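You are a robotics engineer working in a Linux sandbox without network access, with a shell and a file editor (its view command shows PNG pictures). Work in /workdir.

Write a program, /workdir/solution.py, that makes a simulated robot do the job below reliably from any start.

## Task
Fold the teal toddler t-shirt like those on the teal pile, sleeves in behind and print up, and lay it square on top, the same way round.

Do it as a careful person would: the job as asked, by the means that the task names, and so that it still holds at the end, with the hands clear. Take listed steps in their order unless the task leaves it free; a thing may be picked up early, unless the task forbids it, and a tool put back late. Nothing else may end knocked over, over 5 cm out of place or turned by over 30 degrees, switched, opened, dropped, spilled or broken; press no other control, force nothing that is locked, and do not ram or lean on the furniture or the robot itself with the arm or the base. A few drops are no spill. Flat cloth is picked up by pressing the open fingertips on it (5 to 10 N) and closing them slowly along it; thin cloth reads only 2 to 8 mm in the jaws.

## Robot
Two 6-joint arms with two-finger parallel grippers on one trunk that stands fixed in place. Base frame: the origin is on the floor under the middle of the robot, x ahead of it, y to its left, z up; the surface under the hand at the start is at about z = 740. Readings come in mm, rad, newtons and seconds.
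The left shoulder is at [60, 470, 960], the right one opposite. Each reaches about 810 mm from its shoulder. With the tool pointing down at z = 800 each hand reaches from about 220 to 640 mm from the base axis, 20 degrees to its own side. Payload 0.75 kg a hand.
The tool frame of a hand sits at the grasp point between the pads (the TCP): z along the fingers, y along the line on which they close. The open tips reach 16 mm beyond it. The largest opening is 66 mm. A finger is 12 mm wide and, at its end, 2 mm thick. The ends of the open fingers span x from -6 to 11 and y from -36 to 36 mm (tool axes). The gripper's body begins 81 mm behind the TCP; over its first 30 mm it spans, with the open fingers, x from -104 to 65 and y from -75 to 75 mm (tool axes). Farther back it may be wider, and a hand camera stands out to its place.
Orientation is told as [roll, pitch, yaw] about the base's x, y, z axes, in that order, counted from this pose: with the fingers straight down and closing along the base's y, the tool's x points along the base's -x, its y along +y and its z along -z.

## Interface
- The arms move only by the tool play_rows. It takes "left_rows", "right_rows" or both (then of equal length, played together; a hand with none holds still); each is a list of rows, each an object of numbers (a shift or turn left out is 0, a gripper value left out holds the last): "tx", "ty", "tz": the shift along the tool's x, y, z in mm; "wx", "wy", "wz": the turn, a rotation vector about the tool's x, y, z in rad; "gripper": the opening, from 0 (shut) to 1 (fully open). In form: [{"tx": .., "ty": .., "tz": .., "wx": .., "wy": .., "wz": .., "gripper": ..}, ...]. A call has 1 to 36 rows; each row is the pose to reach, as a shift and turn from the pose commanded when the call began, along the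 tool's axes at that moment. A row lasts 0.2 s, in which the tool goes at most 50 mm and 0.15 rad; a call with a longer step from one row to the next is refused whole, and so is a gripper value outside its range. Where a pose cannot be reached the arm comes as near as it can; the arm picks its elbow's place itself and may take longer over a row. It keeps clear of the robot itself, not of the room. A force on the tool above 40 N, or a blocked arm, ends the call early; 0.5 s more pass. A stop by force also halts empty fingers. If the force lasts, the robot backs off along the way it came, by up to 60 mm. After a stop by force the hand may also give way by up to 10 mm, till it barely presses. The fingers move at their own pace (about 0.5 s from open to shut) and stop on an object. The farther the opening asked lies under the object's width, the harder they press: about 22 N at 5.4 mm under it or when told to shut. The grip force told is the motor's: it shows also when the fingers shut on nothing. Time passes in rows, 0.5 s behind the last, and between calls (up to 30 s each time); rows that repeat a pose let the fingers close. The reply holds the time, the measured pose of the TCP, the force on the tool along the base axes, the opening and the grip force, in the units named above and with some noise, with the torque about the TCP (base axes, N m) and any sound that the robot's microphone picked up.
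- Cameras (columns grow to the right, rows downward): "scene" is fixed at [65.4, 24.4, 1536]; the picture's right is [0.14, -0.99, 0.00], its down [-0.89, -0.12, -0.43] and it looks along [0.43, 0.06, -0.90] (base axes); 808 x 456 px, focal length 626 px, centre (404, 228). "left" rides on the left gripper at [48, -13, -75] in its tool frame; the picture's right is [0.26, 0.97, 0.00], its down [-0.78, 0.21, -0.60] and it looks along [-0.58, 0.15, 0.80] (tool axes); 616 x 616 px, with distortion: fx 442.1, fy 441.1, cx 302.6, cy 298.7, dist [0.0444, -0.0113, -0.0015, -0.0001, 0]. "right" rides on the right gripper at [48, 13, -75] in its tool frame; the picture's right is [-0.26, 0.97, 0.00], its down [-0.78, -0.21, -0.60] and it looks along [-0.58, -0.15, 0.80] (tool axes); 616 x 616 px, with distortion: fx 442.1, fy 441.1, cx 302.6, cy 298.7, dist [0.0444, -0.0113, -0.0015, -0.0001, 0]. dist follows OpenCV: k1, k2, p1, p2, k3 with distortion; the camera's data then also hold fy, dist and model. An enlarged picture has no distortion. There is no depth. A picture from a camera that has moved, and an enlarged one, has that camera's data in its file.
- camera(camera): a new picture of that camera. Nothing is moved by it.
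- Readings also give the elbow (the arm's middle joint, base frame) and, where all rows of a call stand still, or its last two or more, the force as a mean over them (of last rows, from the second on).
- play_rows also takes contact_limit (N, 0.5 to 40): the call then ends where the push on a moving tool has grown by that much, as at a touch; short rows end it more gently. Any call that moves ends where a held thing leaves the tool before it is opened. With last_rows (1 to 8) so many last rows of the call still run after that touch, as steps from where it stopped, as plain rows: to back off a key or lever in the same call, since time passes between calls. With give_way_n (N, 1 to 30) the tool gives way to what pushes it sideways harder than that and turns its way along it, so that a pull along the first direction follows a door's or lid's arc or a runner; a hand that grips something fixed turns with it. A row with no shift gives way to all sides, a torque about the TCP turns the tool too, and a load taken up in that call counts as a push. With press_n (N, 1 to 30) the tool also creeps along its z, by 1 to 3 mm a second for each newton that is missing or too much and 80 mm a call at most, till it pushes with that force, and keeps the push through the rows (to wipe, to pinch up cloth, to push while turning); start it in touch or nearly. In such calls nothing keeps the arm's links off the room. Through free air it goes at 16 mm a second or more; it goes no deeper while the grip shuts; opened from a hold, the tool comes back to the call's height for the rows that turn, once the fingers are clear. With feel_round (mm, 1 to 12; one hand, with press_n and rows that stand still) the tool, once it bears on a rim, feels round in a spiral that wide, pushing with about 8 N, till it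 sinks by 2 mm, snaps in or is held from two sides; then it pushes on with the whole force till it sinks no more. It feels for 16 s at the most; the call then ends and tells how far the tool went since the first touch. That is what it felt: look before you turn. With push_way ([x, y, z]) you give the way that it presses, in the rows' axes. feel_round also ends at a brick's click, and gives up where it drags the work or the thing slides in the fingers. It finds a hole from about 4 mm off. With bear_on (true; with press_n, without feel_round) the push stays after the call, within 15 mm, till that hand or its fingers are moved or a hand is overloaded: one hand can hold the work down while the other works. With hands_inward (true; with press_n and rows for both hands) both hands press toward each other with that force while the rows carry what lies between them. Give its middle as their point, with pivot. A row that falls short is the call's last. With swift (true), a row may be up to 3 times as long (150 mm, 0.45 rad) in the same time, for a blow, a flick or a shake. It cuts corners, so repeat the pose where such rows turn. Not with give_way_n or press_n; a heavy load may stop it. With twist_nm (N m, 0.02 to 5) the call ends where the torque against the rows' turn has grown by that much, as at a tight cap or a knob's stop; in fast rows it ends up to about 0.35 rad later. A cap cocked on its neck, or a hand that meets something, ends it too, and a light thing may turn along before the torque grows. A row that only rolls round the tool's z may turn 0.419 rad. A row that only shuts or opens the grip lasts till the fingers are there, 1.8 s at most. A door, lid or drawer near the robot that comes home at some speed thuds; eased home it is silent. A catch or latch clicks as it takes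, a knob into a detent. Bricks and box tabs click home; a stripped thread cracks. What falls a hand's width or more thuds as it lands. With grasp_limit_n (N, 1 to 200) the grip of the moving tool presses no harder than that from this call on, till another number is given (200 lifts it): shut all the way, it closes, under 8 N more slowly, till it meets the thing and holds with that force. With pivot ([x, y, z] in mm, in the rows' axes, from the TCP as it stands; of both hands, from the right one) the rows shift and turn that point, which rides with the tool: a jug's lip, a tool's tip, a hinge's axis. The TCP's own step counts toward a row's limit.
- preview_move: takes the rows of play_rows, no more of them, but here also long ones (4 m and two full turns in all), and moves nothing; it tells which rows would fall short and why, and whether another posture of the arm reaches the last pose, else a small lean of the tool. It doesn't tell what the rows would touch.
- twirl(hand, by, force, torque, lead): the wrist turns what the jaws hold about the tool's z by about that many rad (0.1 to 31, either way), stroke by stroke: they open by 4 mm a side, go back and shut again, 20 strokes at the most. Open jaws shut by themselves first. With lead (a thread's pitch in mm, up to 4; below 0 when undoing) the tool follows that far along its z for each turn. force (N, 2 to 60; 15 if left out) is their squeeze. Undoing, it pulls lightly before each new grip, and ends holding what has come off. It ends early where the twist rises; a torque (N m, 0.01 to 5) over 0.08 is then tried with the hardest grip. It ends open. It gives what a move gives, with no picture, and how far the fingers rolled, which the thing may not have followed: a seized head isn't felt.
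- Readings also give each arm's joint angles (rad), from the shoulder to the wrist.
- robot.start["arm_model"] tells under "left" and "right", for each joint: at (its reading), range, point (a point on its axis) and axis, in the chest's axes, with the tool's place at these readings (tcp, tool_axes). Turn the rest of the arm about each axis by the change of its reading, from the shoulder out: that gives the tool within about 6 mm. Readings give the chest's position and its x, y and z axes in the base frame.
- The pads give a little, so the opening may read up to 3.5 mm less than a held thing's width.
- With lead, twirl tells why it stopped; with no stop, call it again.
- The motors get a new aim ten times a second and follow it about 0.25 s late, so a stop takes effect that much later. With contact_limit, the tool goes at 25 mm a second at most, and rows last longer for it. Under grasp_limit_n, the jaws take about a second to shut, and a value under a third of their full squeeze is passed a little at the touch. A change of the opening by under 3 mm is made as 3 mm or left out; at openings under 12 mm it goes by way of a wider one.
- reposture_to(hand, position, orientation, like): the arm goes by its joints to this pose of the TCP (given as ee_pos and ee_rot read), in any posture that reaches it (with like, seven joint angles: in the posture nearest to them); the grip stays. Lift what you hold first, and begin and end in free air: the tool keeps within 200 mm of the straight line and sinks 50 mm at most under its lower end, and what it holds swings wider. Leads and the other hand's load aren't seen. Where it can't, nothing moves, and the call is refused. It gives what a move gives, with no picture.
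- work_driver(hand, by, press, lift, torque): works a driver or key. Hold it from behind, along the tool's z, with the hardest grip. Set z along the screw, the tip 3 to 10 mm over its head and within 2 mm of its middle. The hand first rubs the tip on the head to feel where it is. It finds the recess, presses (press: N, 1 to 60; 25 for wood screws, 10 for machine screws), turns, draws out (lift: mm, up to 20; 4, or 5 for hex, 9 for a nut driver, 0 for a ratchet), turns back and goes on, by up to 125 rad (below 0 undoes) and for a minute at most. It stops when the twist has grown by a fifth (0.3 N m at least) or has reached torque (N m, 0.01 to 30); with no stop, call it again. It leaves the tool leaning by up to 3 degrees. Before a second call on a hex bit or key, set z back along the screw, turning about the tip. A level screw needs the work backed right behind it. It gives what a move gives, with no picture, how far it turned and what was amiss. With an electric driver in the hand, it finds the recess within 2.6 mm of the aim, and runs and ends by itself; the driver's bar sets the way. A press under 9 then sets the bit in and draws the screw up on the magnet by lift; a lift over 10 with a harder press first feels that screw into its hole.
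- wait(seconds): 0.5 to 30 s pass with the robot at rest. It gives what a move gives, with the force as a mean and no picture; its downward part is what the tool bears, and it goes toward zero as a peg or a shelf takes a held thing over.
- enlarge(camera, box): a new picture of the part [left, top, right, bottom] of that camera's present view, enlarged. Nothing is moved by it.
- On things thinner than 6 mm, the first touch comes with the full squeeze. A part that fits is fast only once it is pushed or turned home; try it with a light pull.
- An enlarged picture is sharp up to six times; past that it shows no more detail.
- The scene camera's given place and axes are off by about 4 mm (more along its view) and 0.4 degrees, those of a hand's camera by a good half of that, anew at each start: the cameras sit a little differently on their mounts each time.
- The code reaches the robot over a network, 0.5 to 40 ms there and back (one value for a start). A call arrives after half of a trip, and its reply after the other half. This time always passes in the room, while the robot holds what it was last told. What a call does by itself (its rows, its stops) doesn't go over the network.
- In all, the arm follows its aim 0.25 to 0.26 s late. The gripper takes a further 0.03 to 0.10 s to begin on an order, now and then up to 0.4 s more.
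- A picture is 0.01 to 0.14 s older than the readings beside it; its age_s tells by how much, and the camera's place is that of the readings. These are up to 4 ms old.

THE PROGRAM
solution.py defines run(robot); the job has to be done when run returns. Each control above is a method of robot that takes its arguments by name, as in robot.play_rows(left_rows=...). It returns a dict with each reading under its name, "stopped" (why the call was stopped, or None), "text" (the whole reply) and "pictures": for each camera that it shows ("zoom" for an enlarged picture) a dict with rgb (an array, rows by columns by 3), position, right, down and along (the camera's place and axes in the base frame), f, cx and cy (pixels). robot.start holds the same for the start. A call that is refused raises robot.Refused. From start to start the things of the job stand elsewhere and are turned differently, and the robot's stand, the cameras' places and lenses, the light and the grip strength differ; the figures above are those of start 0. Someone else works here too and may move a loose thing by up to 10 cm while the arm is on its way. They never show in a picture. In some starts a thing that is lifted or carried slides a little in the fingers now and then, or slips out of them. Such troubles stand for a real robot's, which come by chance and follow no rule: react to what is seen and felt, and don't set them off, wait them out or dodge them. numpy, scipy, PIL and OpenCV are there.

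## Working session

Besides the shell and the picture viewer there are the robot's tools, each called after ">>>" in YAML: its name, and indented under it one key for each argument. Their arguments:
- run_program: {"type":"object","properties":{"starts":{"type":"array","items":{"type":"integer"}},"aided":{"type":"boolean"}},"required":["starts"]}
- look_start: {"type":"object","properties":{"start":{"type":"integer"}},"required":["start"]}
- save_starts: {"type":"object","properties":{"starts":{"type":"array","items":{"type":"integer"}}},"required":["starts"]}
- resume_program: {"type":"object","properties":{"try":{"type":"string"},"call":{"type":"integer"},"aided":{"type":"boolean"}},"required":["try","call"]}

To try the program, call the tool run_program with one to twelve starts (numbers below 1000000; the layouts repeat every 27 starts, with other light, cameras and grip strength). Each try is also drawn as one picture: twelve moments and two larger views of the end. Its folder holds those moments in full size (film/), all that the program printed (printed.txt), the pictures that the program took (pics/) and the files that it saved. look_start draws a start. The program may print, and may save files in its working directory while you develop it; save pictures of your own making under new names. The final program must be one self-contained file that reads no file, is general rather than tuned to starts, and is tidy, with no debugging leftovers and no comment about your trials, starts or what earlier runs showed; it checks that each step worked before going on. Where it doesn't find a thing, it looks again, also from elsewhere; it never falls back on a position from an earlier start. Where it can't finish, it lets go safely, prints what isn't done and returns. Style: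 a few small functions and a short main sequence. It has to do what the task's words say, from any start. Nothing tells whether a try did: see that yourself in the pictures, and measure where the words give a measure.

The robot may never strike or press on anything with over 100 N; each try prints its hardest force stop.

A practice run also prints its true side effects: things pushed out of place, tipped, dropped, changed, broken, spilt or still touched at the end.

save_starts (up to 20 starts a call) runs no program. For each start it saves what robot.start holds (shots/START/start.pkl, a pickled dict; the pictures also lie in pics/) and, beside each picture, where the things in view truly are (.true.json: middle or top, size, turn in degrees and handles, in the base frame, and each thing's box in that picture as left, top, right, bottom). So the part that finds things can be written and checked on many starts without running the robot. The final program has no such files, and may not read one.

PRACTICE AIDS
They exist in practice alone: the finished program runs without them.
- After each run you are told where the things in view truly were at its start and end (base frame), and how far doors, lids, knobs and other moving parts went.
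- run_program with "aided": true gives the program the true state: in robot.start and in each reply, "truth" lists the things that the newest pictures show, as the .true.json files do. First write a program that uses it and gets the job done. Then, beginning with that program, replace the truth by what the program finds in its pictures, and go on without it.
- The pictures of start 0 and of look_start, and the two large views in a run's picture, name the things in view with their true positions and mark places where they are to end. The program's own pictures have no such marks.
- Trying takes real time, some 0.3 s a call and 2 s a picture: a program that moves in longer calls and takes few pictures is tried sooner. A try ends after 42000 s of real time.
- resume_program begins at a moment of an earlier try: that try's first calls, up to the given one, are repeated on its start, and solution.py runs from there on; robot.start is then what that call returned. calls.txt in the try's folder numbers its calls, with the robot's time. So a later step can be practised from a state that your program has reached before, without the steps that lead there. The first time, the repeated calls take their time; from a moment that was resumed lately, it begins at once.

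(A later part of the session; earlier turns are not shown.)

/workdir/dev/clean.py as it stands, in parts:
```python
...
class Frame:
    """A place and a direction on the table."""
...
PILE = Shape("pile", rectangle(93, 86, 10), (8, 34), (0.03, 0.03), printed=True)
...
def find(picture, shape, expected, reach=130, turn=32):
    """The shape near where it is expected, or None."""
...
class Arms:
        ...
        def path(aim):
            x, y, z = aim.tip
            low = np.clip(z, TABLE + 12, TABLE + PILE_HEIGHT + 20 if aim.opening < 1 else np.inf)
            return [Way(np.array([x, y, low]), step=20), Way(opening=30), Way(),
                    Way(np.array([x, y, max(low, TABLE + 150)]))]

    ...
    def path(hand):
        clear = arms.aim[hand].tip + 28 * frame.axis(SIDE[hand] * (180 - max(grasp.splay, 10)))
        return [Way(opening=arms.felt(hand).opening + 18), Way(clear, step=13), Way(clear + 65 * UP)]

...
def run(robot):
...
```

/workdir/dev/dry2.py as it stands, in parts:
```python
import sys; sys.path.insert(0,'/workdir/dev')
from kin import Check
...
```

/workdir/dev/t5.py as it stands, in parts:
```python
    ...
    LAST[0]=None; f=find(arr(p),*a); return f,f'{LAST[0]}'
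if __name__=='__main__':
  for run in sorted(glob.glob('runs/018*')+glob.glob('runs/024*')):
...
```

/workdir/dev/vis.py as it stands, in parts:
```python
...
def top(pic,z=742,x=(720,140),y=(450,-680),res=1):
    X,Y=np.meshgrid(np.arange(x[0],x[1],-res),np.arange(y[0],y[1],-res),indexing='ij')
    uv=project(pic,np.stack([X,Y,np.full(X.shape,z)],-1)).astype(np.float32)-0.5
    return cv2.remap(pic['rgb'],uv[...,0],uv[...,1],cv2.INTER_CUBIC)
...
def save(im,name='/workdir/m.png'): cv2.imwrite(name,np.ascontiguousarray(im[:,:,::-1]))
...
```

```bash
cd /workdir; cat dev/vis.py | head -60; cat > dev/cl.py <<'E'
"""cl.py RUN START names... : top views of a clean run's pictures with the fitted pile"""
import sys,json,glob,os; sys.path.insert(0,'/workdir/dev')
import numpy as np, cv2
from vis import top,save
def load(run,n):
    f=glob.glob(f'/workdir/runs/{run}/pics/{n:03d}_*.png')[0]
    p={k:(np.array(v,float) if isinstance(v,list) else v) for k,v in json.load(open(f[:-4]+'.json')).items()}
    p['rgb']=cv2.imread(f)[:,:,::-1].copy(); p['name']=os.path.basename(f)[:-4]; return p
def view(run,n,x=(800,160),y=(250,-700),z=775,res=2):
    p=load(run,n); im=np.ascontiguousarray(top(p,z,x,y,res))
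    for X in range(200,800,100): cv2.line(im,(0,int((x[0]-X)/res)),(8,int((x[0]-X)/res)),(255,255,0)); cv2.putText(im,str(X),(10,int((x[0]-X)/res)+4),0,0.3,(255,255,0))
    for Y in range(-700,400,100): cv2.putText(im,str(Y),(int((y[0]-Y)/res)-10,im.shape[0]-3),0,0.3,(255,255,0))
    cv2.putText(im,run[-2:]+' '+p['name'],(3,12),0,0.45,(255,255,0),1); return im
def sheet(ims,cols):
    while len(ims)%cols: ims.append(np.zeros_like(ims[0]))
    save(np.vstack([np.hstack(ims[i:i+cols]) for i in range(0,len(ims),cols)]))
if __name__=='__main__':
    ims=[]
    for a in sys.argv[2:]:
        r,ns=a.split(':'); ims+=[view(r,int(n)) for n in ns.split(',')]
    sheet(ims,int(sys.argv[1]))
E
python3 dev/cl.py 4 041_start19:123,125,152,165,173,179,185,205,227,237,251,262 041_start24:127,129,156,169,177,184,190,196,202,221,241,265
```

```text
import numpy as np, cv2, json
def load(path):
    pic=json.load(open(path[:-4]+'.json'))
    for k in('position','right','down','along'): pic[k]=np.array(pic[k],float)
    pic['rgb']=cv2.imread(path)[:,:,::-1].copy()
    return pic
def project(pic,P):
    d=np.asarray(P,float)-pic['position']
    z=np.maximum(d@pic['along'],1e-3); x=d@pic['right']/z; y=d@pic['down']/z
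    if 'dist' in pic:
        k1,k2,p1,p2,k3=pic['dist']; r=np.minimum(x*x+y*y,2.5); s=1+k1*r+k2*r*r+k3*r**3
        x,y=x*s+2*p1*x*y+p2*(r+2*x*x),y*s+p1*(r+2*y*y)+2*p2*x*y
    return np.stack([pic['cx']+pic['f']*x,pic['cy']+pic.get('fy',pic['f'])*y],-1)
def top(pic,z=742,x=(720,140),y=(450,-680),res=1):
    X,Y=np.meshgrid(np.arange(x[0],x[1],-res),np.arange(y[0],y[1],-res),indexing='ij')
    uv=project(pic,np.stack([X,Y,np.full(X.shape,z)],-1)).astype(np.float32)-0.5
    return cv2.remap(pic['rgb'],uv[...,0],uv[...,1],cv2.INTER_CUBIC)
def local(pic,o,yaw,z=742,u=(450,-50),v=(260,-260),res=1,grid=True):
    U,V=np.meshgrid(np.arange(u[0],u[1],-res),np.arange(v[0],v[1],-res),indexing='ij')
    c,s=np.cos(yaw),np.sin(yaw)
    uv=project(pic,np.stack([o[0]+c*U-s*V,o[1]+s*U+c*V,np.full(U.shape,z)],-1)).astype(np.float32)-0.5
    im=cv2.remap(pic['rgb'],uv[...,0],uv[...,1],cv2.INTER_CUBIC)
    if grid:
        for a in range(-500,500,50):
            r=int((u[0]-a)/res); q=int((v[0]-a)/res)
            cv2.line(im,(0,r),(8,r),(255,255,0),1); cv2.putText(im,str(a),(10,r+4),0,0.35,(255,255,0))
            cv2.line(im,(q,0),(q,8),(255,255,0),1); cv2.putText(im,str(a),(q-10,20),0,0.35,(255,255,0))
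        for a in(-90,0,90):
            q=int((v[0]-a)/res); im[::4,q]=(255,0,255)
    return im
def save(im,name='/workdir/m.png'): cv2.imwrite(name,np.ascontiguousarray(im[:,:,::-1]))
import pickle
from scipy.optimize import least_squares
from scipy.spatial.transform import Rotation as Rot
def shot(run,name):
    r=pickle.load(open(f'/workdir/runs/{run}/{name}.pkl','rb')); pic=r['pic']; pic['rgb']=cv2.imread(f'/workdir/runs/{run}/{name}.png')[:,:,::-1].copy()
    return r,pic
def axes(pic):
    A=np.stack([pic['right'],pic['down'],pic['along']],1); u,_,v=np.linalg.svd(A); return u@v
def rays(pic,uv):
    K=np.array([[pic['f'],0,pic['cx']],[0,pic.get('fy',pic['f']),pic['cy']],[0,0,1]])
    n=cv2.undistortPoints(np.asarray(uv,float).reshape(-1,1,2),K,np.asarray(pic.get('dist',np.zeros(5)),float)).reshape(-1,2)
    return np.c_[n,np.ones(len(n))]
def masks(rgb):
    f=cv2.GaussianBlur(rgb.astype(np.float32),(0,0),1.0); R,G,B=f[...,0],f[...,1],f[...,2]
    t=(G-R)/(G+R+8); w=(R-B)/(R+B+8)
    return t,w
def edge_points(pic,n=400):
    t,w=masks(pic['rgb']); teal=(t>0.10).astype(np.uint8); wood=((w>0.13)&(t<0)).astype(np.uint8)
    teal=cv2.morphologyEx(teal,cv2.MORPH_OPEN,np.ones((3,3)))
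    wood=cv2.dilate(cv2.erode(wood,np.ones((5,5))),np.ones((13,13)))
    e=(teal>0)&(cv2.erode(teal,np.ones((3,3)),borderValue=1)==0)&(wood>0)
    v,u=np.nonzero(e); k=np.linspace(0,len(u)-1,min(n,len(u))).astype(int)
    return np.c_[u[k],v[k]]+0.5
HALF=np.array([(0,150.1),(232.7,150.3),(217.2,188.2),(297.1,238.5),(307.7,228.9),(336,179.8),(354.7,142.1),(388.2,61.6),(398.9,49.9),(389,32.4),(384.6,11.6)])
OUT=np.vstack([HALF,HALF[::-1]*[1,-1]])
def poly_dist(P,poly):
    a=poly; d=np.roll(poly,-1,0)-a
    t=np.clip(((P[:,None]-a)*d).sum(-1)/(d*d).sum(-1),0,1); r=P[:,None]-a-t[...,None]*d
    D=np.hypot(r[...,0],r[...,1]); k=D.argmin(1); i=np.arange(len(P))
```

View /workdir/m.png

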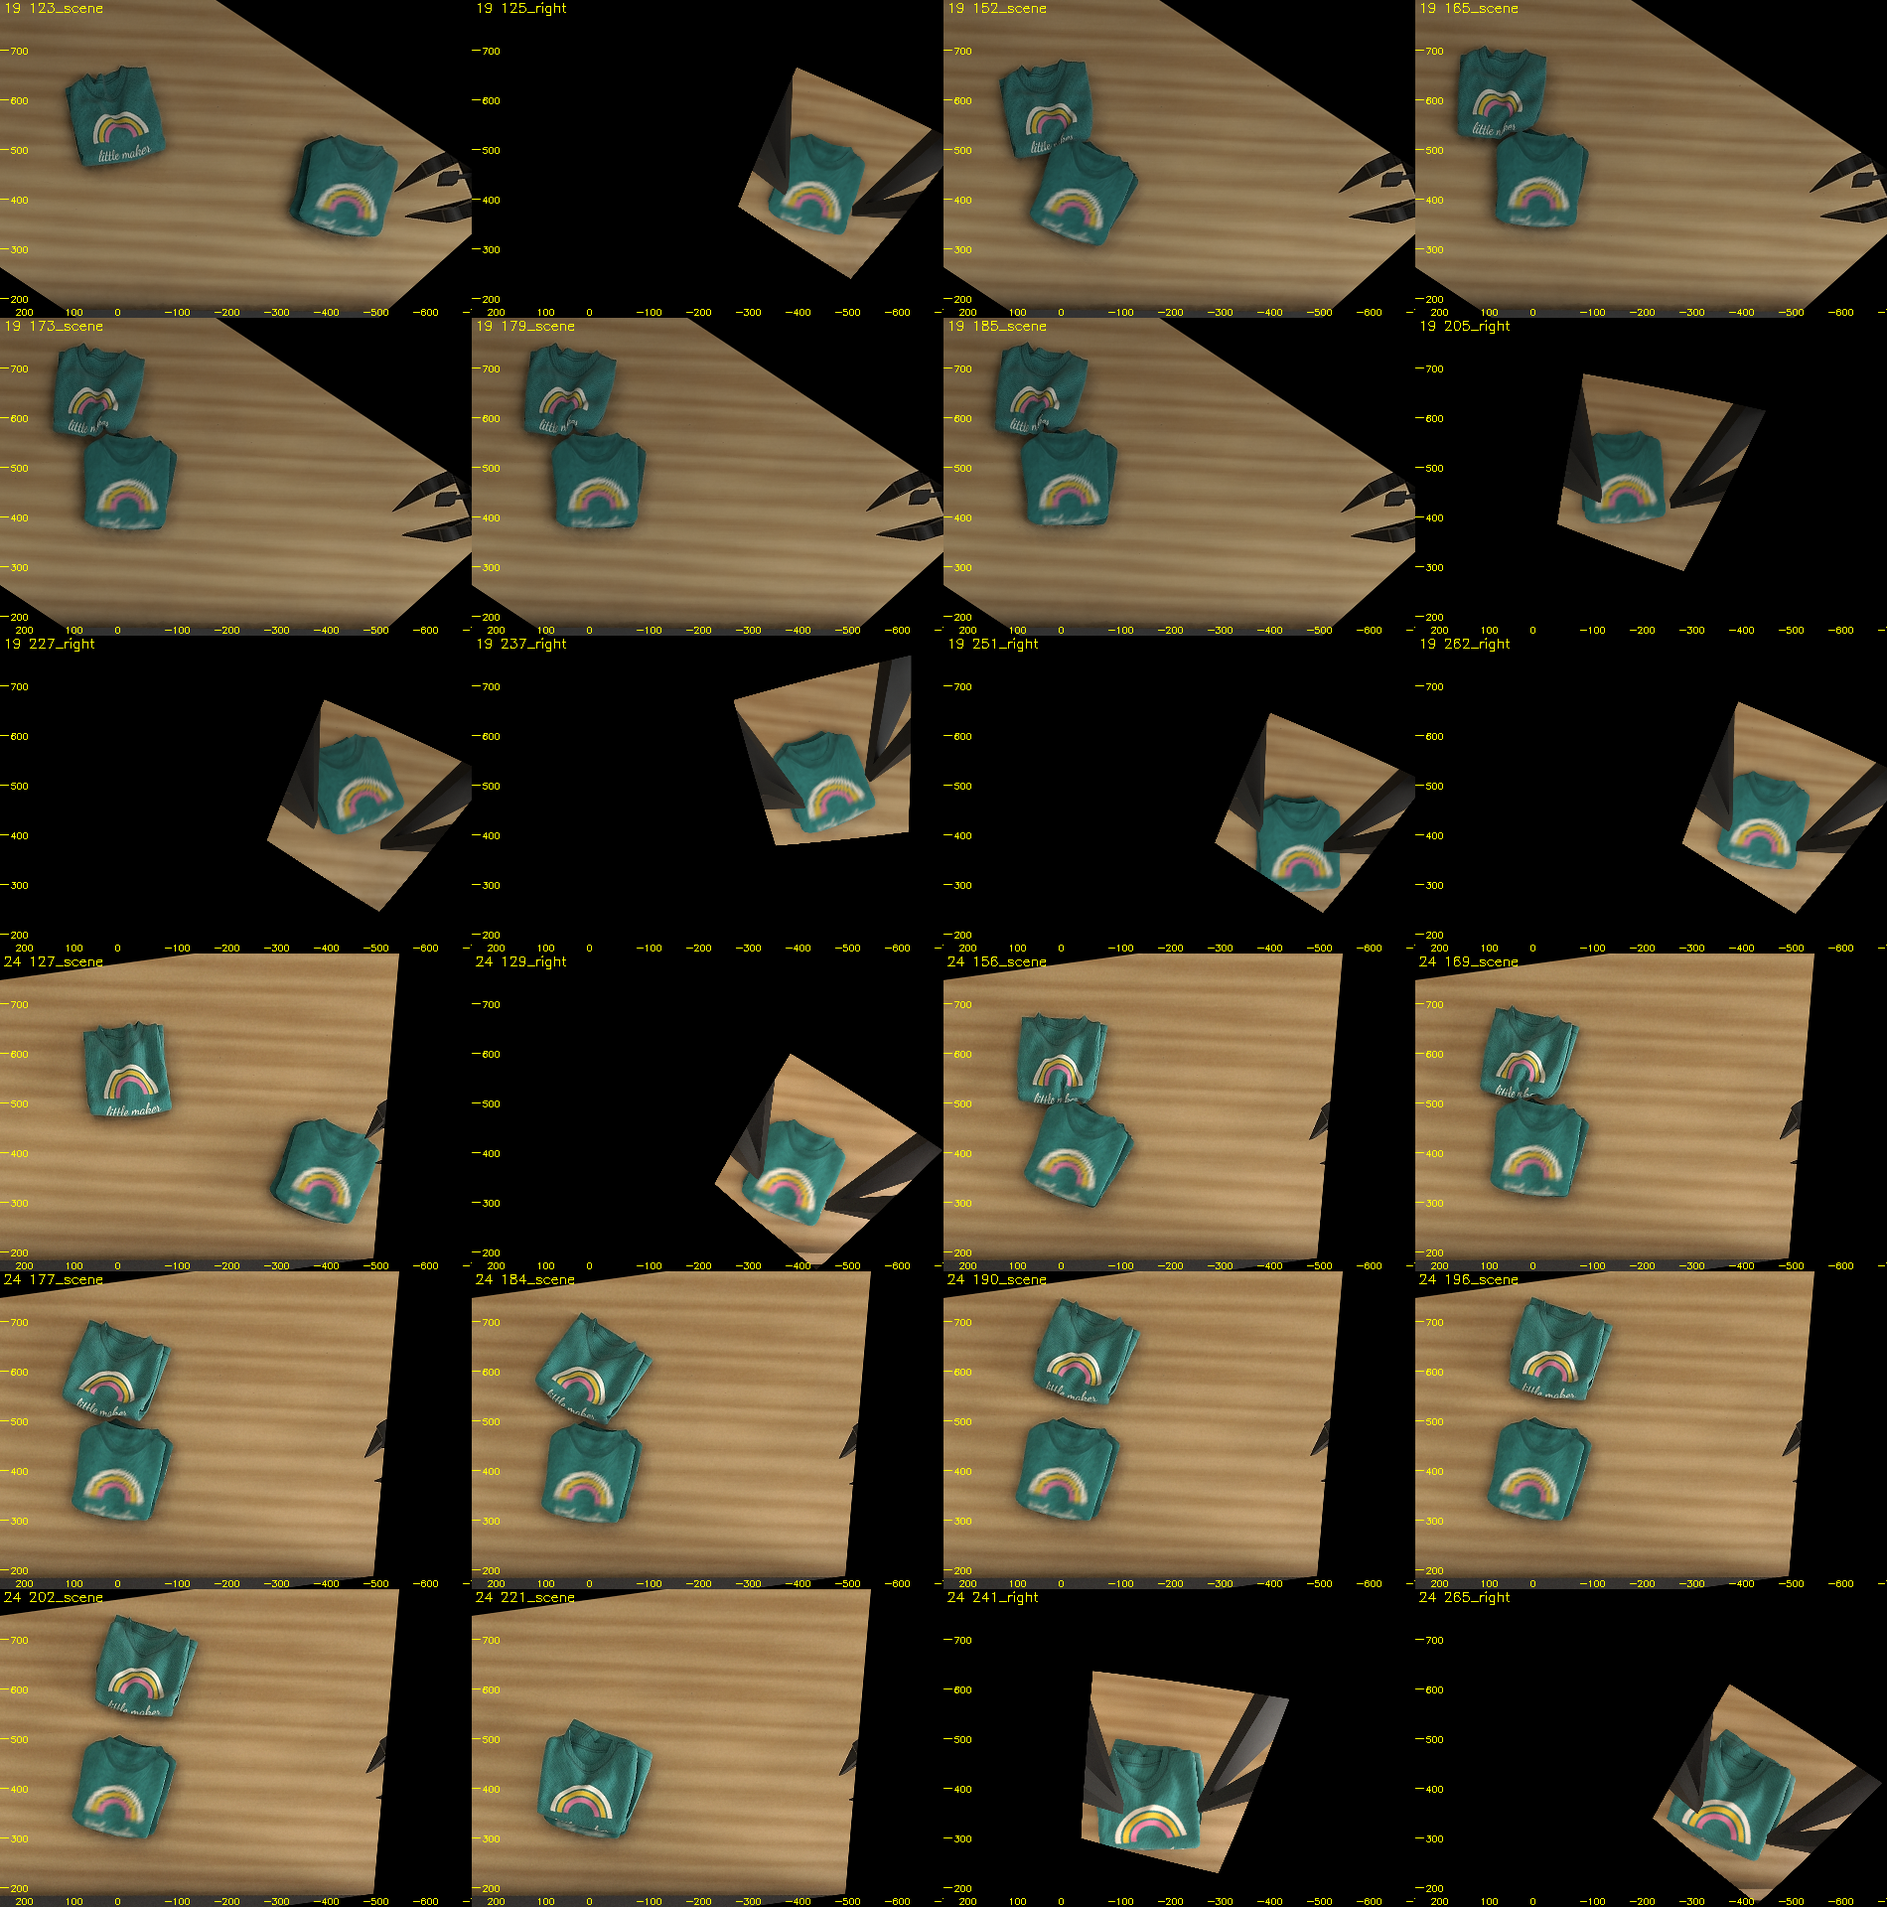

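```bash
cd /workdir; python3 dev/cl.py 4 041_start20:130,132,164,166,168,172,174,176,178,205,222,241,265,278; cp m.png m1.png
cat > dev/ends.py <<'E'
"""ends.py RUN: the last two scene pictures around the stack and the last hand picture of each clean run"""
import sys,glob,os; sys.path.insert(0,'/workdir/dev')
from cl import *
ims=[]
for d in sorted(glob.glob(f'/workdir/runs/{sys.argv[1]}_start*'),key=lambda s:int(s.split('start')[-1])):
    run=os.path.basename(d); fs=sorted(os.path.basename(f) for f in glob.glob(d+'/pics/*.png'))
    sc=[int(f[:3]) for f in fs if 'scene' in f]; 
    l=[int(f[:3]) for f in fs if 'left' in f][-1]
    before=[n for n in sc if n<l][-2]; after=[n for n in sc if n>l][1:2] or sc[-1:]
    ims.append(view(run,before,(760,200),(210,-210),760,1.75))
    ims.append(view(run,after[0],(560,190),(120,-160),795,370/320)[:,:240])
    p=load(run,int(fs[-1][:3])); ims.append(cv2.resize(np.ascontiguousarray(p['rgb'][::-1,::-1]),(320,320),interpolation=cv2.INTER_AREA))
H=320
ims=[cv2.resize(i,(i.shape[1],H)) for i in ims]
cells=[np.hstack(ims[i:i+3]) for i in range(0,len(ims),3)]
sheet(cells,2)
E
python3 dev/ends.py 041
```

```text
(no output)
```

View /workdir/m1.png

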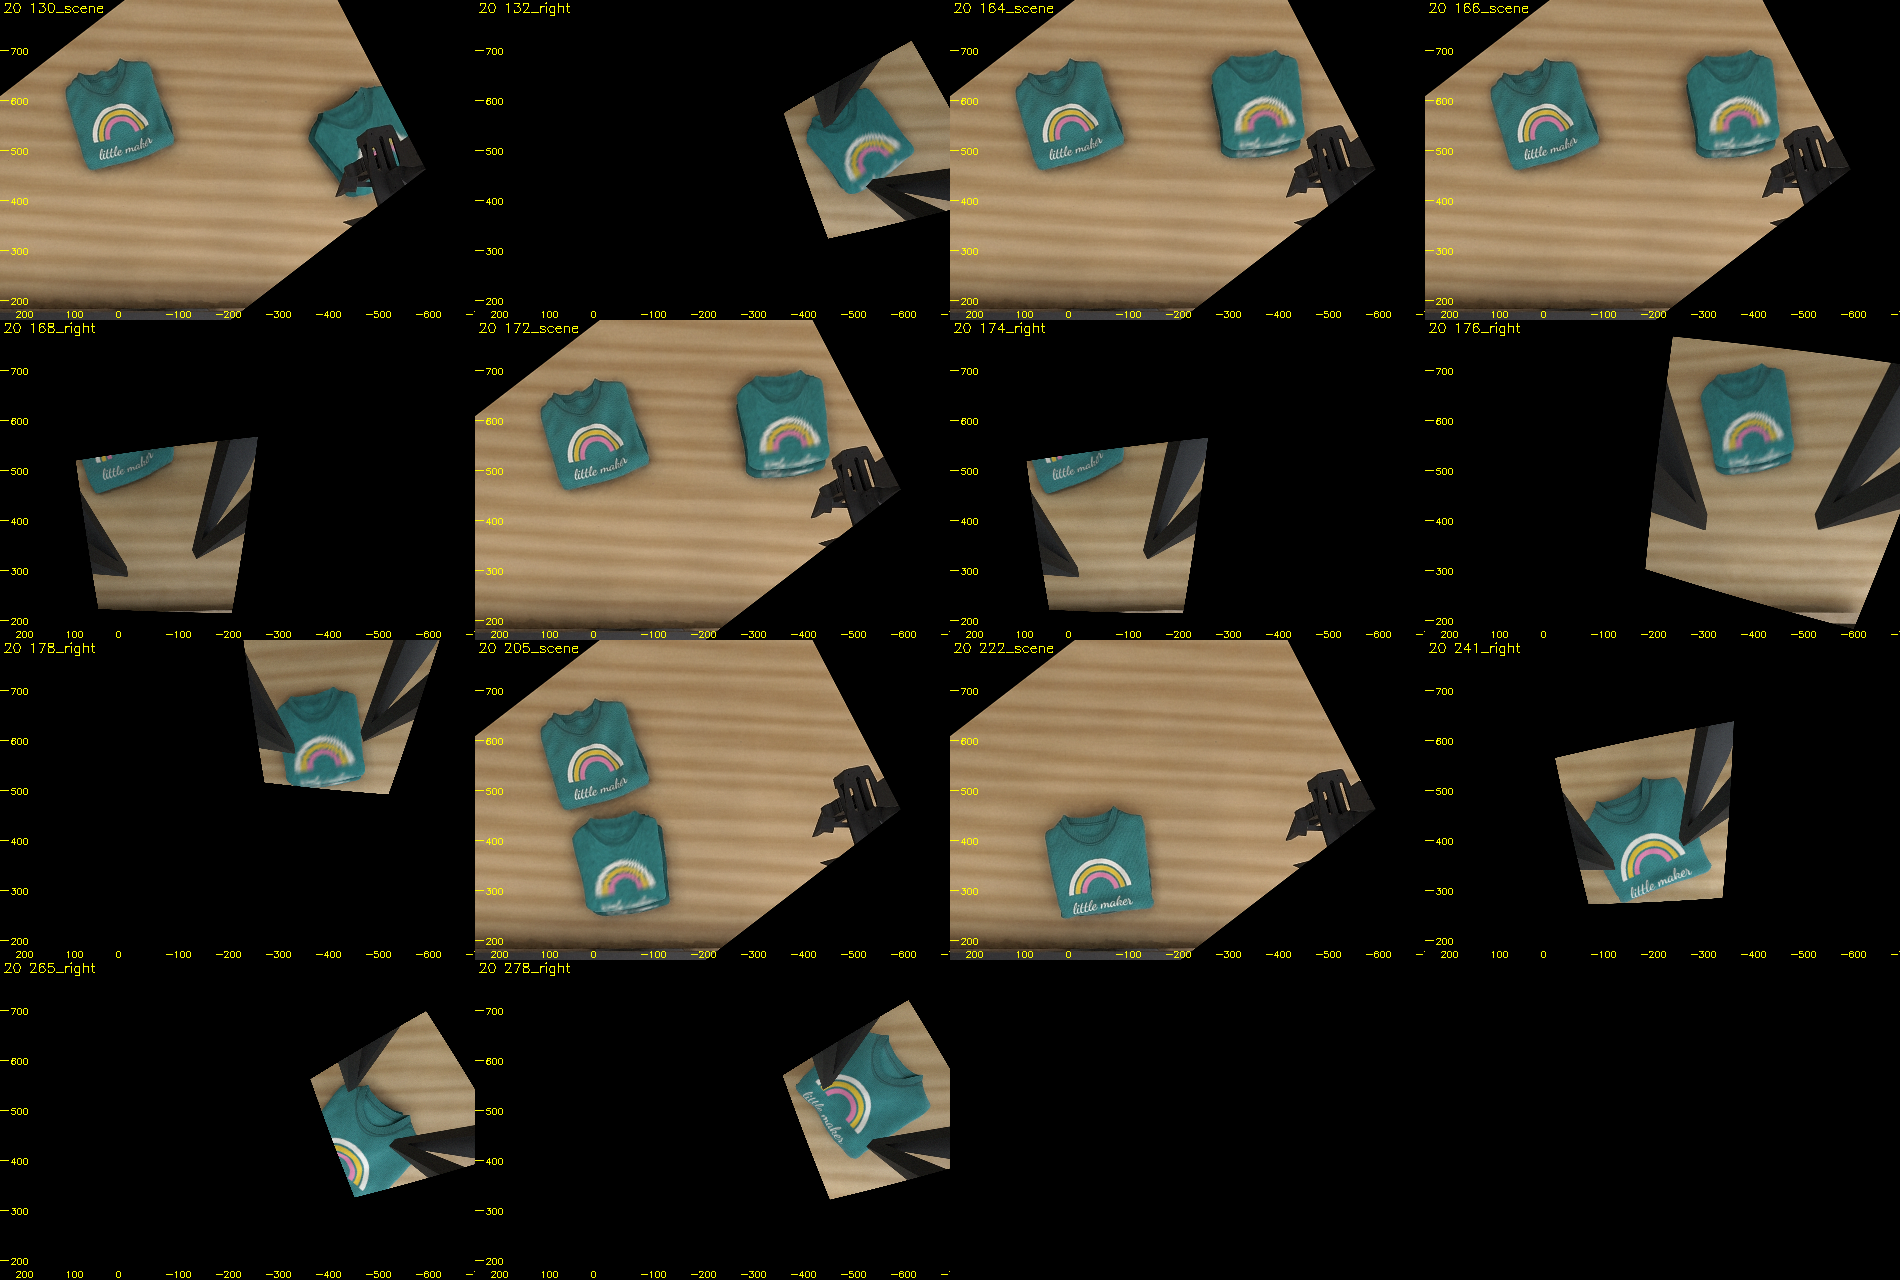

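View /workdir/m.png

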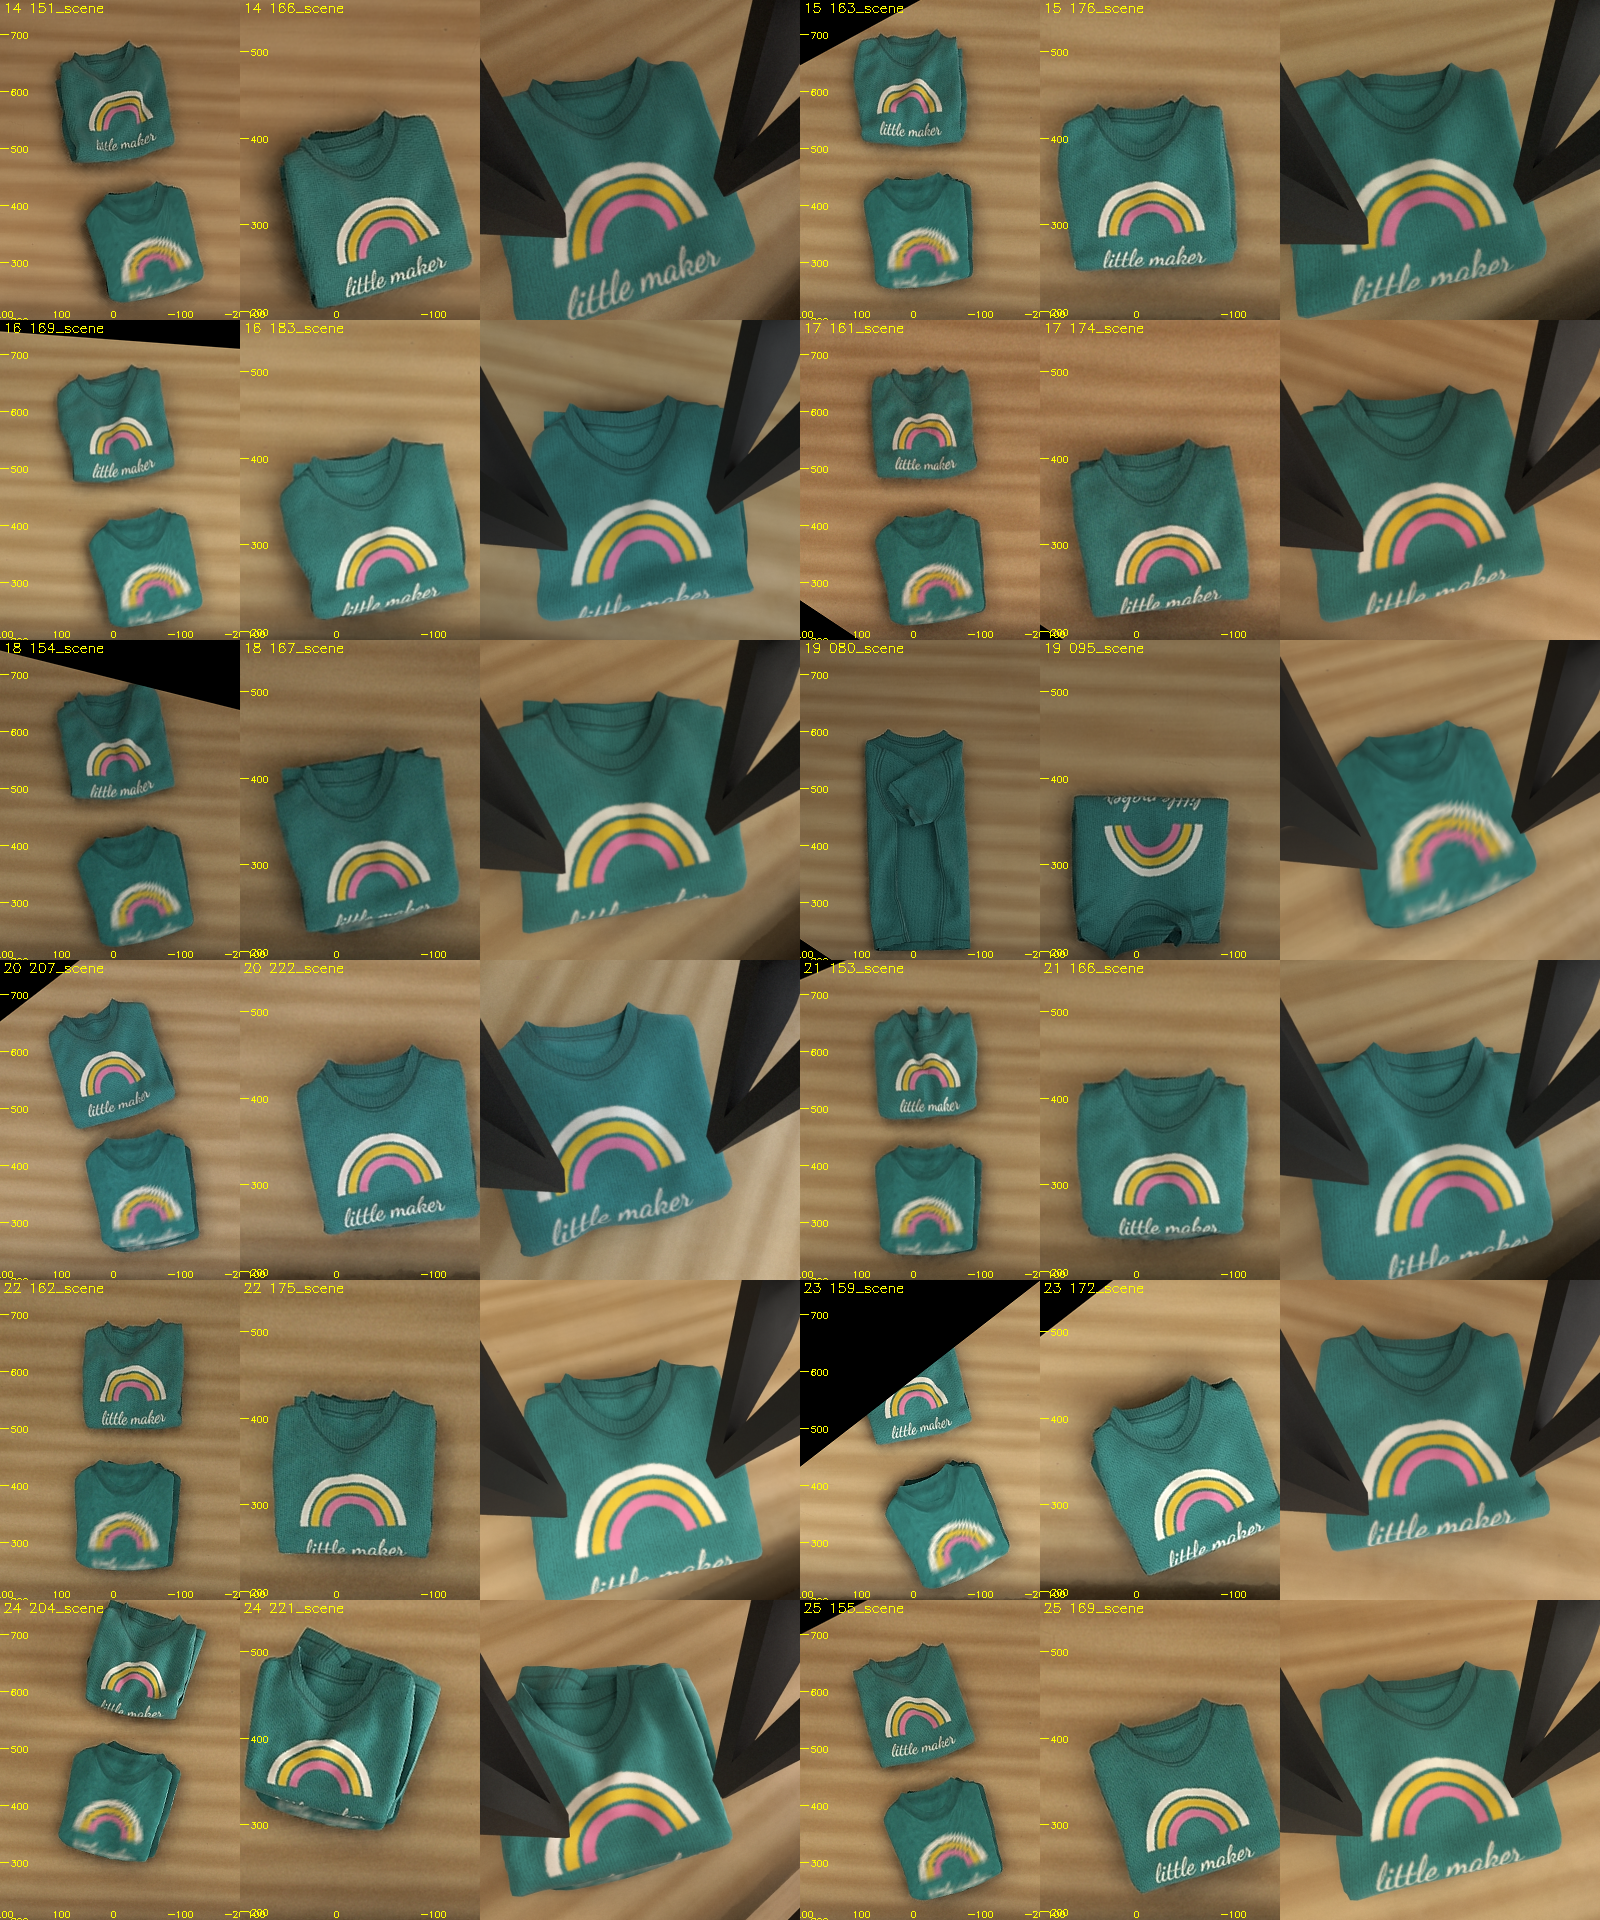

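```bash
cd /workdir; cat > dev/r1.py <<'E'
import sys,glob,os; sys.path.insert(0,'/workdir/dev')
from cl import load
exec(open('/workdir/dev/clean.py').read())
T={14:(395,-318,-24),15:(341,-396,-12),16:(358,-253,22),17:(357,-474,25),18:(386,-396,-21),19:(439,-447,-15),20:(522,-497,33),21:(336,-342,-15),22:(332,-361,-8),24:(367,-408,-22),25:(428,-363,-2)}
for s,t in T.items():
    run=f'041_start{s}'; ns=[int(os.path.basename(f)[:3]) for f in sorted(glob.glob(f'/workdir/runs/{run}/pics/*right.png'))]
    print(s,t); e=Frame((430,-400),0)
    for i,n in enumerate([n for n in ns if 0<n<9]+[n for n in ns if n>110][:1]):
        f=find(load(run,n),PILE,e,*((200,48) if i==0 else ()))
        print('   ',n,f and (f.frame.place.round(),round(f.frame.yaw,1),f.scale.round(2),round(f.agreement,2)))
        if f: e=f.frame
E
python3 dev/r1.py; cat dev/p2.py; grep -h -A45 "push right" runs/040_start334/log.txt | cut -c1-170 | head -60
```

```text
14 (395, -318, -24)
    4 (array([ 396., -328.]), -23.3, array([0.96, 0.95]), np.float64(1.0))
    6 (array([ 395., -324.]), -23.0, array([0.96, 0.96]), np.float64(1.0))
    126 (array([ 396., -324.]), -22.9, array([0.96, 0.96]), np.float64(1.0))
15 (341, -396, -12)
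    4 (array([ 333., -378.]), -12.6, array([0.93, 1.  ]), np.float64(0.96))
    6 (array([ 329., -386.]), -13.2, array([0.96, 0.99]), np.float64(1.0))
    127 (array([ 329., -386.]), -13.3, array([0.97, 0.99]), np.float64(1.0))
16 (358, -253, 22)
    4 (array([ 386., -277.]), 21.7, array([0.99, 0.9 ]), np.float64(0.99))
    6 (array([ 371., -264.]), 21.3, array([0.93, 0.92]), np.float64(1.0))
    143 (array([ 391., -349.]), 15.4, array([0.94, 0.94]), np.float64(1.0))
17 (357, -474, 25)
    4 (array([ 365., -460.]), 25.7, array([0.95, 0.98]), np.float64(1.0))
    6 (array([ 359., -469.]), 24.7, array([0.94, 0.95]), np.float64(1.0))
    128 (array([ 360., -470.]), 24.5, array([0.95, 0.95]), np.float64(1.0))
18 (386, -396, -21)
    4 (array([ 394., -395.]), -20.4, array([0.95, 0.97]), np.float64(1.0))
    6 (array([ 389., -397.]), -20.7, array([0.94, 0.95]), np.float64(1.0))
    125 (array([ 389., -398.]), -20.6, array([0.94, 0.95]), np.float64(1.0))
19 (439, -447, -15)
    4 (array([ 427., -437.]), -16.2, array([0.94, 0.98]), np.float64(1.0))
    6 (array([ 431., -443.]), -17.1, array([0.94, 0.96]), np.float64(1.0))
    125 (array([ 431., -444.]), -17.0, array([0.94, 0.96]), np.float64(1.0))
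20 (522, -497, 33)
    4 (array([ 541., -519.]), -52.6, array([0.99, 1.03]), np.float64(1.0))
    7 (array([ 521., -516.]), -54.1, array([0.89, 0.99]), np.float64(1.0))
    132 (array([ 519., -515.]), -53.4, array([0.89, 0.99]), np.float64(1.0))
21 (336, -342, -15)
    4 (array([ 338., -335.]), -11.5, array([1.  , 0.97]), np.float64(1.0))
    6 (array([ 339., -333.]), -10.5, array([0.94, 0.96]), np.float64(1.0))
    127 (array([ 340., -334.]), -11.1, array([0.94, 0.95]), np.float64(1.0))
22 (332, -361, -8)
    4 (array([ 323., -378.]), -6.1, array([1.  , 0.97]), np.float64(1.0))
    6 (array([ 326., -370.]), -4.4, array([0.95, 0.95]), np.float64(1.0))
    126 (array([ 327., -370.]), -4.1, array([0.95, 0.96]), np.float64(1.0))
24 (367, -408, -22)
    4 (array([ 361., -390.]), -22.8, array([0.97, 0.99]), np.float64(1.0))
    6 (array([ 361., -399.]), -24.1, array([0.96, 0.98]), np.float64(1.0))
    129 (array([ 363., -399.]), -24.4, array([0.96, 0.98]), np.float64(1.0))
25 (428, -363, -2)
    4 (array([ 420., -381.]), -2.3, array([0.95, 0.96]), np.float64(1.0))
    6 (array([ 422., -376.]), -1.2, array([0.95, 0.95]), np.float64(1.0))
    129 (array([ 422., -376.]), -1.2, array([0.94, 0.95]), np.float64(1.0))
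import sys,glob,os,pickle,numpy as np
for d in sorted(glob.glob(f'/workdir/runs/{sys.argv[1]}'),key=lambda s:int(s.split('start')[-1])):
    print(d[-3:]); last=None
    for f in sorted(glob.glob(d+'/[0-9]*.pkl')):
        if not any(k in f for k in('lay_on','put_back','check_sq','fetch')): continue
        r=pickle.load(open(f,'rb')); ps=sorted([x for x in r.get('truth',[]) if 'folded' in x['name']],key=lambda x:-x['centre'][2])
        s=' '.join(f"{np.array(p['centre'],int)} {p['yaw']+90:.0f}" for p in ps)
        if s!=last and ps: print('  ',os.path.basename(f)[:34].ljust(34),s,' hands',np.round(r['left_ee_pos']).astype(int),np.round(r['right_ee_pos']).astype(int))
        last=s
   push right [ 429. -373.] 15 -> [336. -52.] 15
#122 t=182.1 fetch.push.push_pile.push_pile R [ 466 -512  736] e=[3 4 5] F=[ 2 -2  8] g=66.0/0  
#123 t=183.0 fetch.push.push_pile.push_pile.press_lightly R [ 466 -512  734] e=[3 4 7] F=[-1  0 14] g=66.0/0  
#124 t=183.7 fetch.push.push_pile.push_pile.skim R [ 466 -512  744] e=[ 1  4 -4] F=[ 4  0 -2] g=66.0/0  
#125 t=184.6 fetch.push.push_pile.push_pile.skim R [ 461 -495  744] e=[ 1 -2 -4] F=[11 -5 -1] g=66.0/0  
#126 t=185.5 fetch.push.push_pile.push_pile.skim R [ 457 -478  747] e=[-1 -1 -7] F=[12 -5 -2] g=66.0/0  
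#127 t=186.4 fetch.push.push_pile.push_pile.skim R [ 452 -460  750] e=[-4  1 -9] F=[11  0 -6] g=66.0/0  
#128 t=187.3 fetch.push.push_pile.push_pile.skim R [ 445 -433  752] e=[-3  1 -8] F=[10 -1 -6] g=66.0/0  
#129 t=188.3 fetch.push.push_pile.push_pile.skim R [ 438 -406  751] e=[-3  1 -8] F=[11  0 -6] g=66.0/0  
#130 t=189.2 fetch.push.push_pile.push_pile.skim R [ 431 -379  750] e=[-2  0 -7] F=[10  0 -4] g=66.0/0  
#131 t=190.1 fetch.push.push_pile.push_pile.skim R [ 424 -352  750] e=[-3  0 -6] F=[ 1 -2 -4] g=66.0/0  
#132 t=191.0 fetch.push.push_pile.push_pile.skim R [ 416 -326  748] e=[-3 -1 -3] F=[-4 -3 -1] g=66.0/0  
#133 t=191.9 fetch.push.push_pile.push_pile.skim R [ 409 -299  745] e=[-1 -1  3] F=[-8 -6  5] g=66.0/0  
#134 t=192.8 fetch.push.push_pile.push_pile.skim R [ 401 -272  740] e=[ 4 -2  7] F=[-5 -8  9] g=66.0/0  
#135 t=193.7 fetch.push.push_pile.push_pile.skim R [ 393 -245  743] e=[ 2 -1  5] F=[-9 -8  4] g=66.0/0  
#136 t=194.6 fetch.push.push_pile.push_pile.skim R [ 385 -219  745] e=[1 0 5] F=[-8 -6  4] g=66.0/0  
#137 t=195.5 fetch.push.push_pile.push_pile.skim R [ 377 -192  745] e=[ 2 -1  5] F=[ -7 -10   5] g=66.0/0  
#138 t=196.4 fetch.push.push_pile.push_pile.skim R [ 368 -166  745] e=[ 2 -1  4] F=[-7 -9  5] g=66.0/0  
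#139 t=197.4 fetch.push.push_pile.push_pile.skim R [ 360 -139  745] e=[ 3 -1  5] F=[ -8 -11   5] g=66.0/0  
#140 t=201.9 fetch.push.push_pile.push_pile R [ 367 -168  890] e=[ -2  -1 -10] F=[ 5  4 -3] g=66.0/0  
#142 pic scene fetch.see teal t:[572.0, 14.0, 751.0],None c=[[641.0, 49.0, 749.0], [643.0, -2.0, 748.0]] n=[667.0, 50.0, 742.0] folded:[337.0, -35.0, 770.0],-68.0 folded:
   motif 1296
   find pile [1. 1.] exp [336. -52.] 15 -> [338. -38.] 22.8 size [180. 165.]
#144 pic scene lay_on_pile.see teal t:[572.0, 14.0, 751.0],None c=[[641.0, 49.0, 749.0], [643.0, -2.0, 748.0]] n=[667.0, 50.0, 742.0] folded:[337.0, -35.0, 770.0],-68.0 f
   motif 1296
   find pile [1. 1.] exp [338. -38.] 23 -> [338. -38.] 22.8 size [180. 165.]
#145 pic scene lay_on_pile.see teal t:[572.0, 14.0, 751.0],None c=[[641.0, 49.0, 749.0], [643.0, -2.0, 748.0]] n=[667.0, 50.0, 742.0] folded:[337.0, -35.0, 770.0],-68.0 f
   motif 1129
   motif 1159
   find folded shirt [1. 1.] exp [573.  18.] 15 -> [573.  18.] 15.6 size [193. 181.]
   edge -3.9
   edge -4.1
   edge -0.6
   edge 1.3
#146 t=207.6 lay_on_pile.pinch L [487  63 774] e=[0 1 5] F=[-9 10  3] g=40.5/0 R [518 -70 774] e=[-1  0  2] F=[-14 -11   3] g=40.0/0  
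#147 pic scene lay_on_pile.pinch.check_unmoved teal t:[572.0, 14.0, 751.0],None c=[[641.0, 49.0, 749.0], [643.0, -2.0, 748.0]] n=[667.0, 50.0, 742.0] folded:[347.0, -42.0
#148 pic left lay_on_pile.pinch
   edge -0.3
   edge 6.7
#149 pic right lay_on_pile.pinch
   edge 8.9
   edge 4.2
#150 t=209.9 lay_on_pile.pinch L [480  64 730] e=[ 3 -1 10] F=[-6  6  8] g=40.5/0 R [519 -84 730] e=[ 2  5 18] F=[-6 -5 14] g=41.0/3  
#151 t=210.8 lay_on_pile.pinch.press_lightly L [480  64 726] e=[ 3 -2 13] F=[-8  8  9] g=40.5/0  
#152 t=211.7 lay_on_pile.pinch.press_lightly L [480  64 722] e=[ 5 -3 16] F=[-7  7 11] g=40.5/0  
#153 t=213.4 lay_on_pile.pinch L [499  70 722] e=[  1 -10  17] F=[-12   8  11] g=8.0/25 R [538 -78 730] e=[ 1  9 19] F=[-18 -10  12] g=7.5/22  
--
   push right [ 372. -175.] 20 -> [ 429. -373.] 15
#188 t=260.4 put_back.push.push_pile.push_pile R [322 -40 736] e=[2 2 9] F=[-2 -5 10] g=66.0/0  
#189 t=261.1 put_back.push.push_pile.push_pile.skim R [322 -40 749] e=[ 1  0 -3] F=[-1 -4  0] g=66.0/0  
#190 t=262.0 put_back.push.push_pile.push_pile.skim R [328 -57 749] e=[-6  5 -4] F=[ 7 22  1] g=66.0/0  
#191 t=262.9 put_back.push.push_pile.push_pile.skim R [334 -74 752] e=[-5  3 -7] F=[ 6 18 -3] g=66.0/0  
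#192 t=263.8 put_back.push.push_pile.push_pile.skim R [341 -91 755] e=[ -4   1 -10] F=[ 6 17 -5] g=66.0/0  
#193 t=264.7 put_back.push.push_pile.push_pile.skim R [ 350 -114  758] e=[ -4  -1 -13] F=[ 8 15 -6] g=66.0/0  
#194 t=265.6 put_back.push.push_pile.push_pile.skim R [ 359 -139  760] e=[ -3   0 -12] F=[ 8 14 -6] g=66.0/0  
#195 t=266.5 put_back.push.push_pile.push_pile.skim R [ 368 -163  760] e=[ -3   1 -11] F=[ 9 12 -7] g=66.0/0  
#196 t=267.4 put_back.push.push_pile.push_pile.skim R [ 377 -187  758] e=[ -4   2 -10] F=[ 8 12 -7] g=66.0/0  
#197 t=268.4 put_back.push.push_pile.push_pile.skim R [ 385 -212  757] e=[-4  2 -9] F=[ 8 11 -6] g=66.0/0  
#198 t=269.3 put_back.push.push_pile.push_pile.skim R [ 392 -237  755] e=[-3  2 -9] F=[ 8 10 -7] g=66.0/0  
#199 t=270.2 put_back.push.push_pile.push_pile.skim R [ 399 -261  755] e=[-4  2 -8] F=[ 9  9 -7] g=66.0/0  
```

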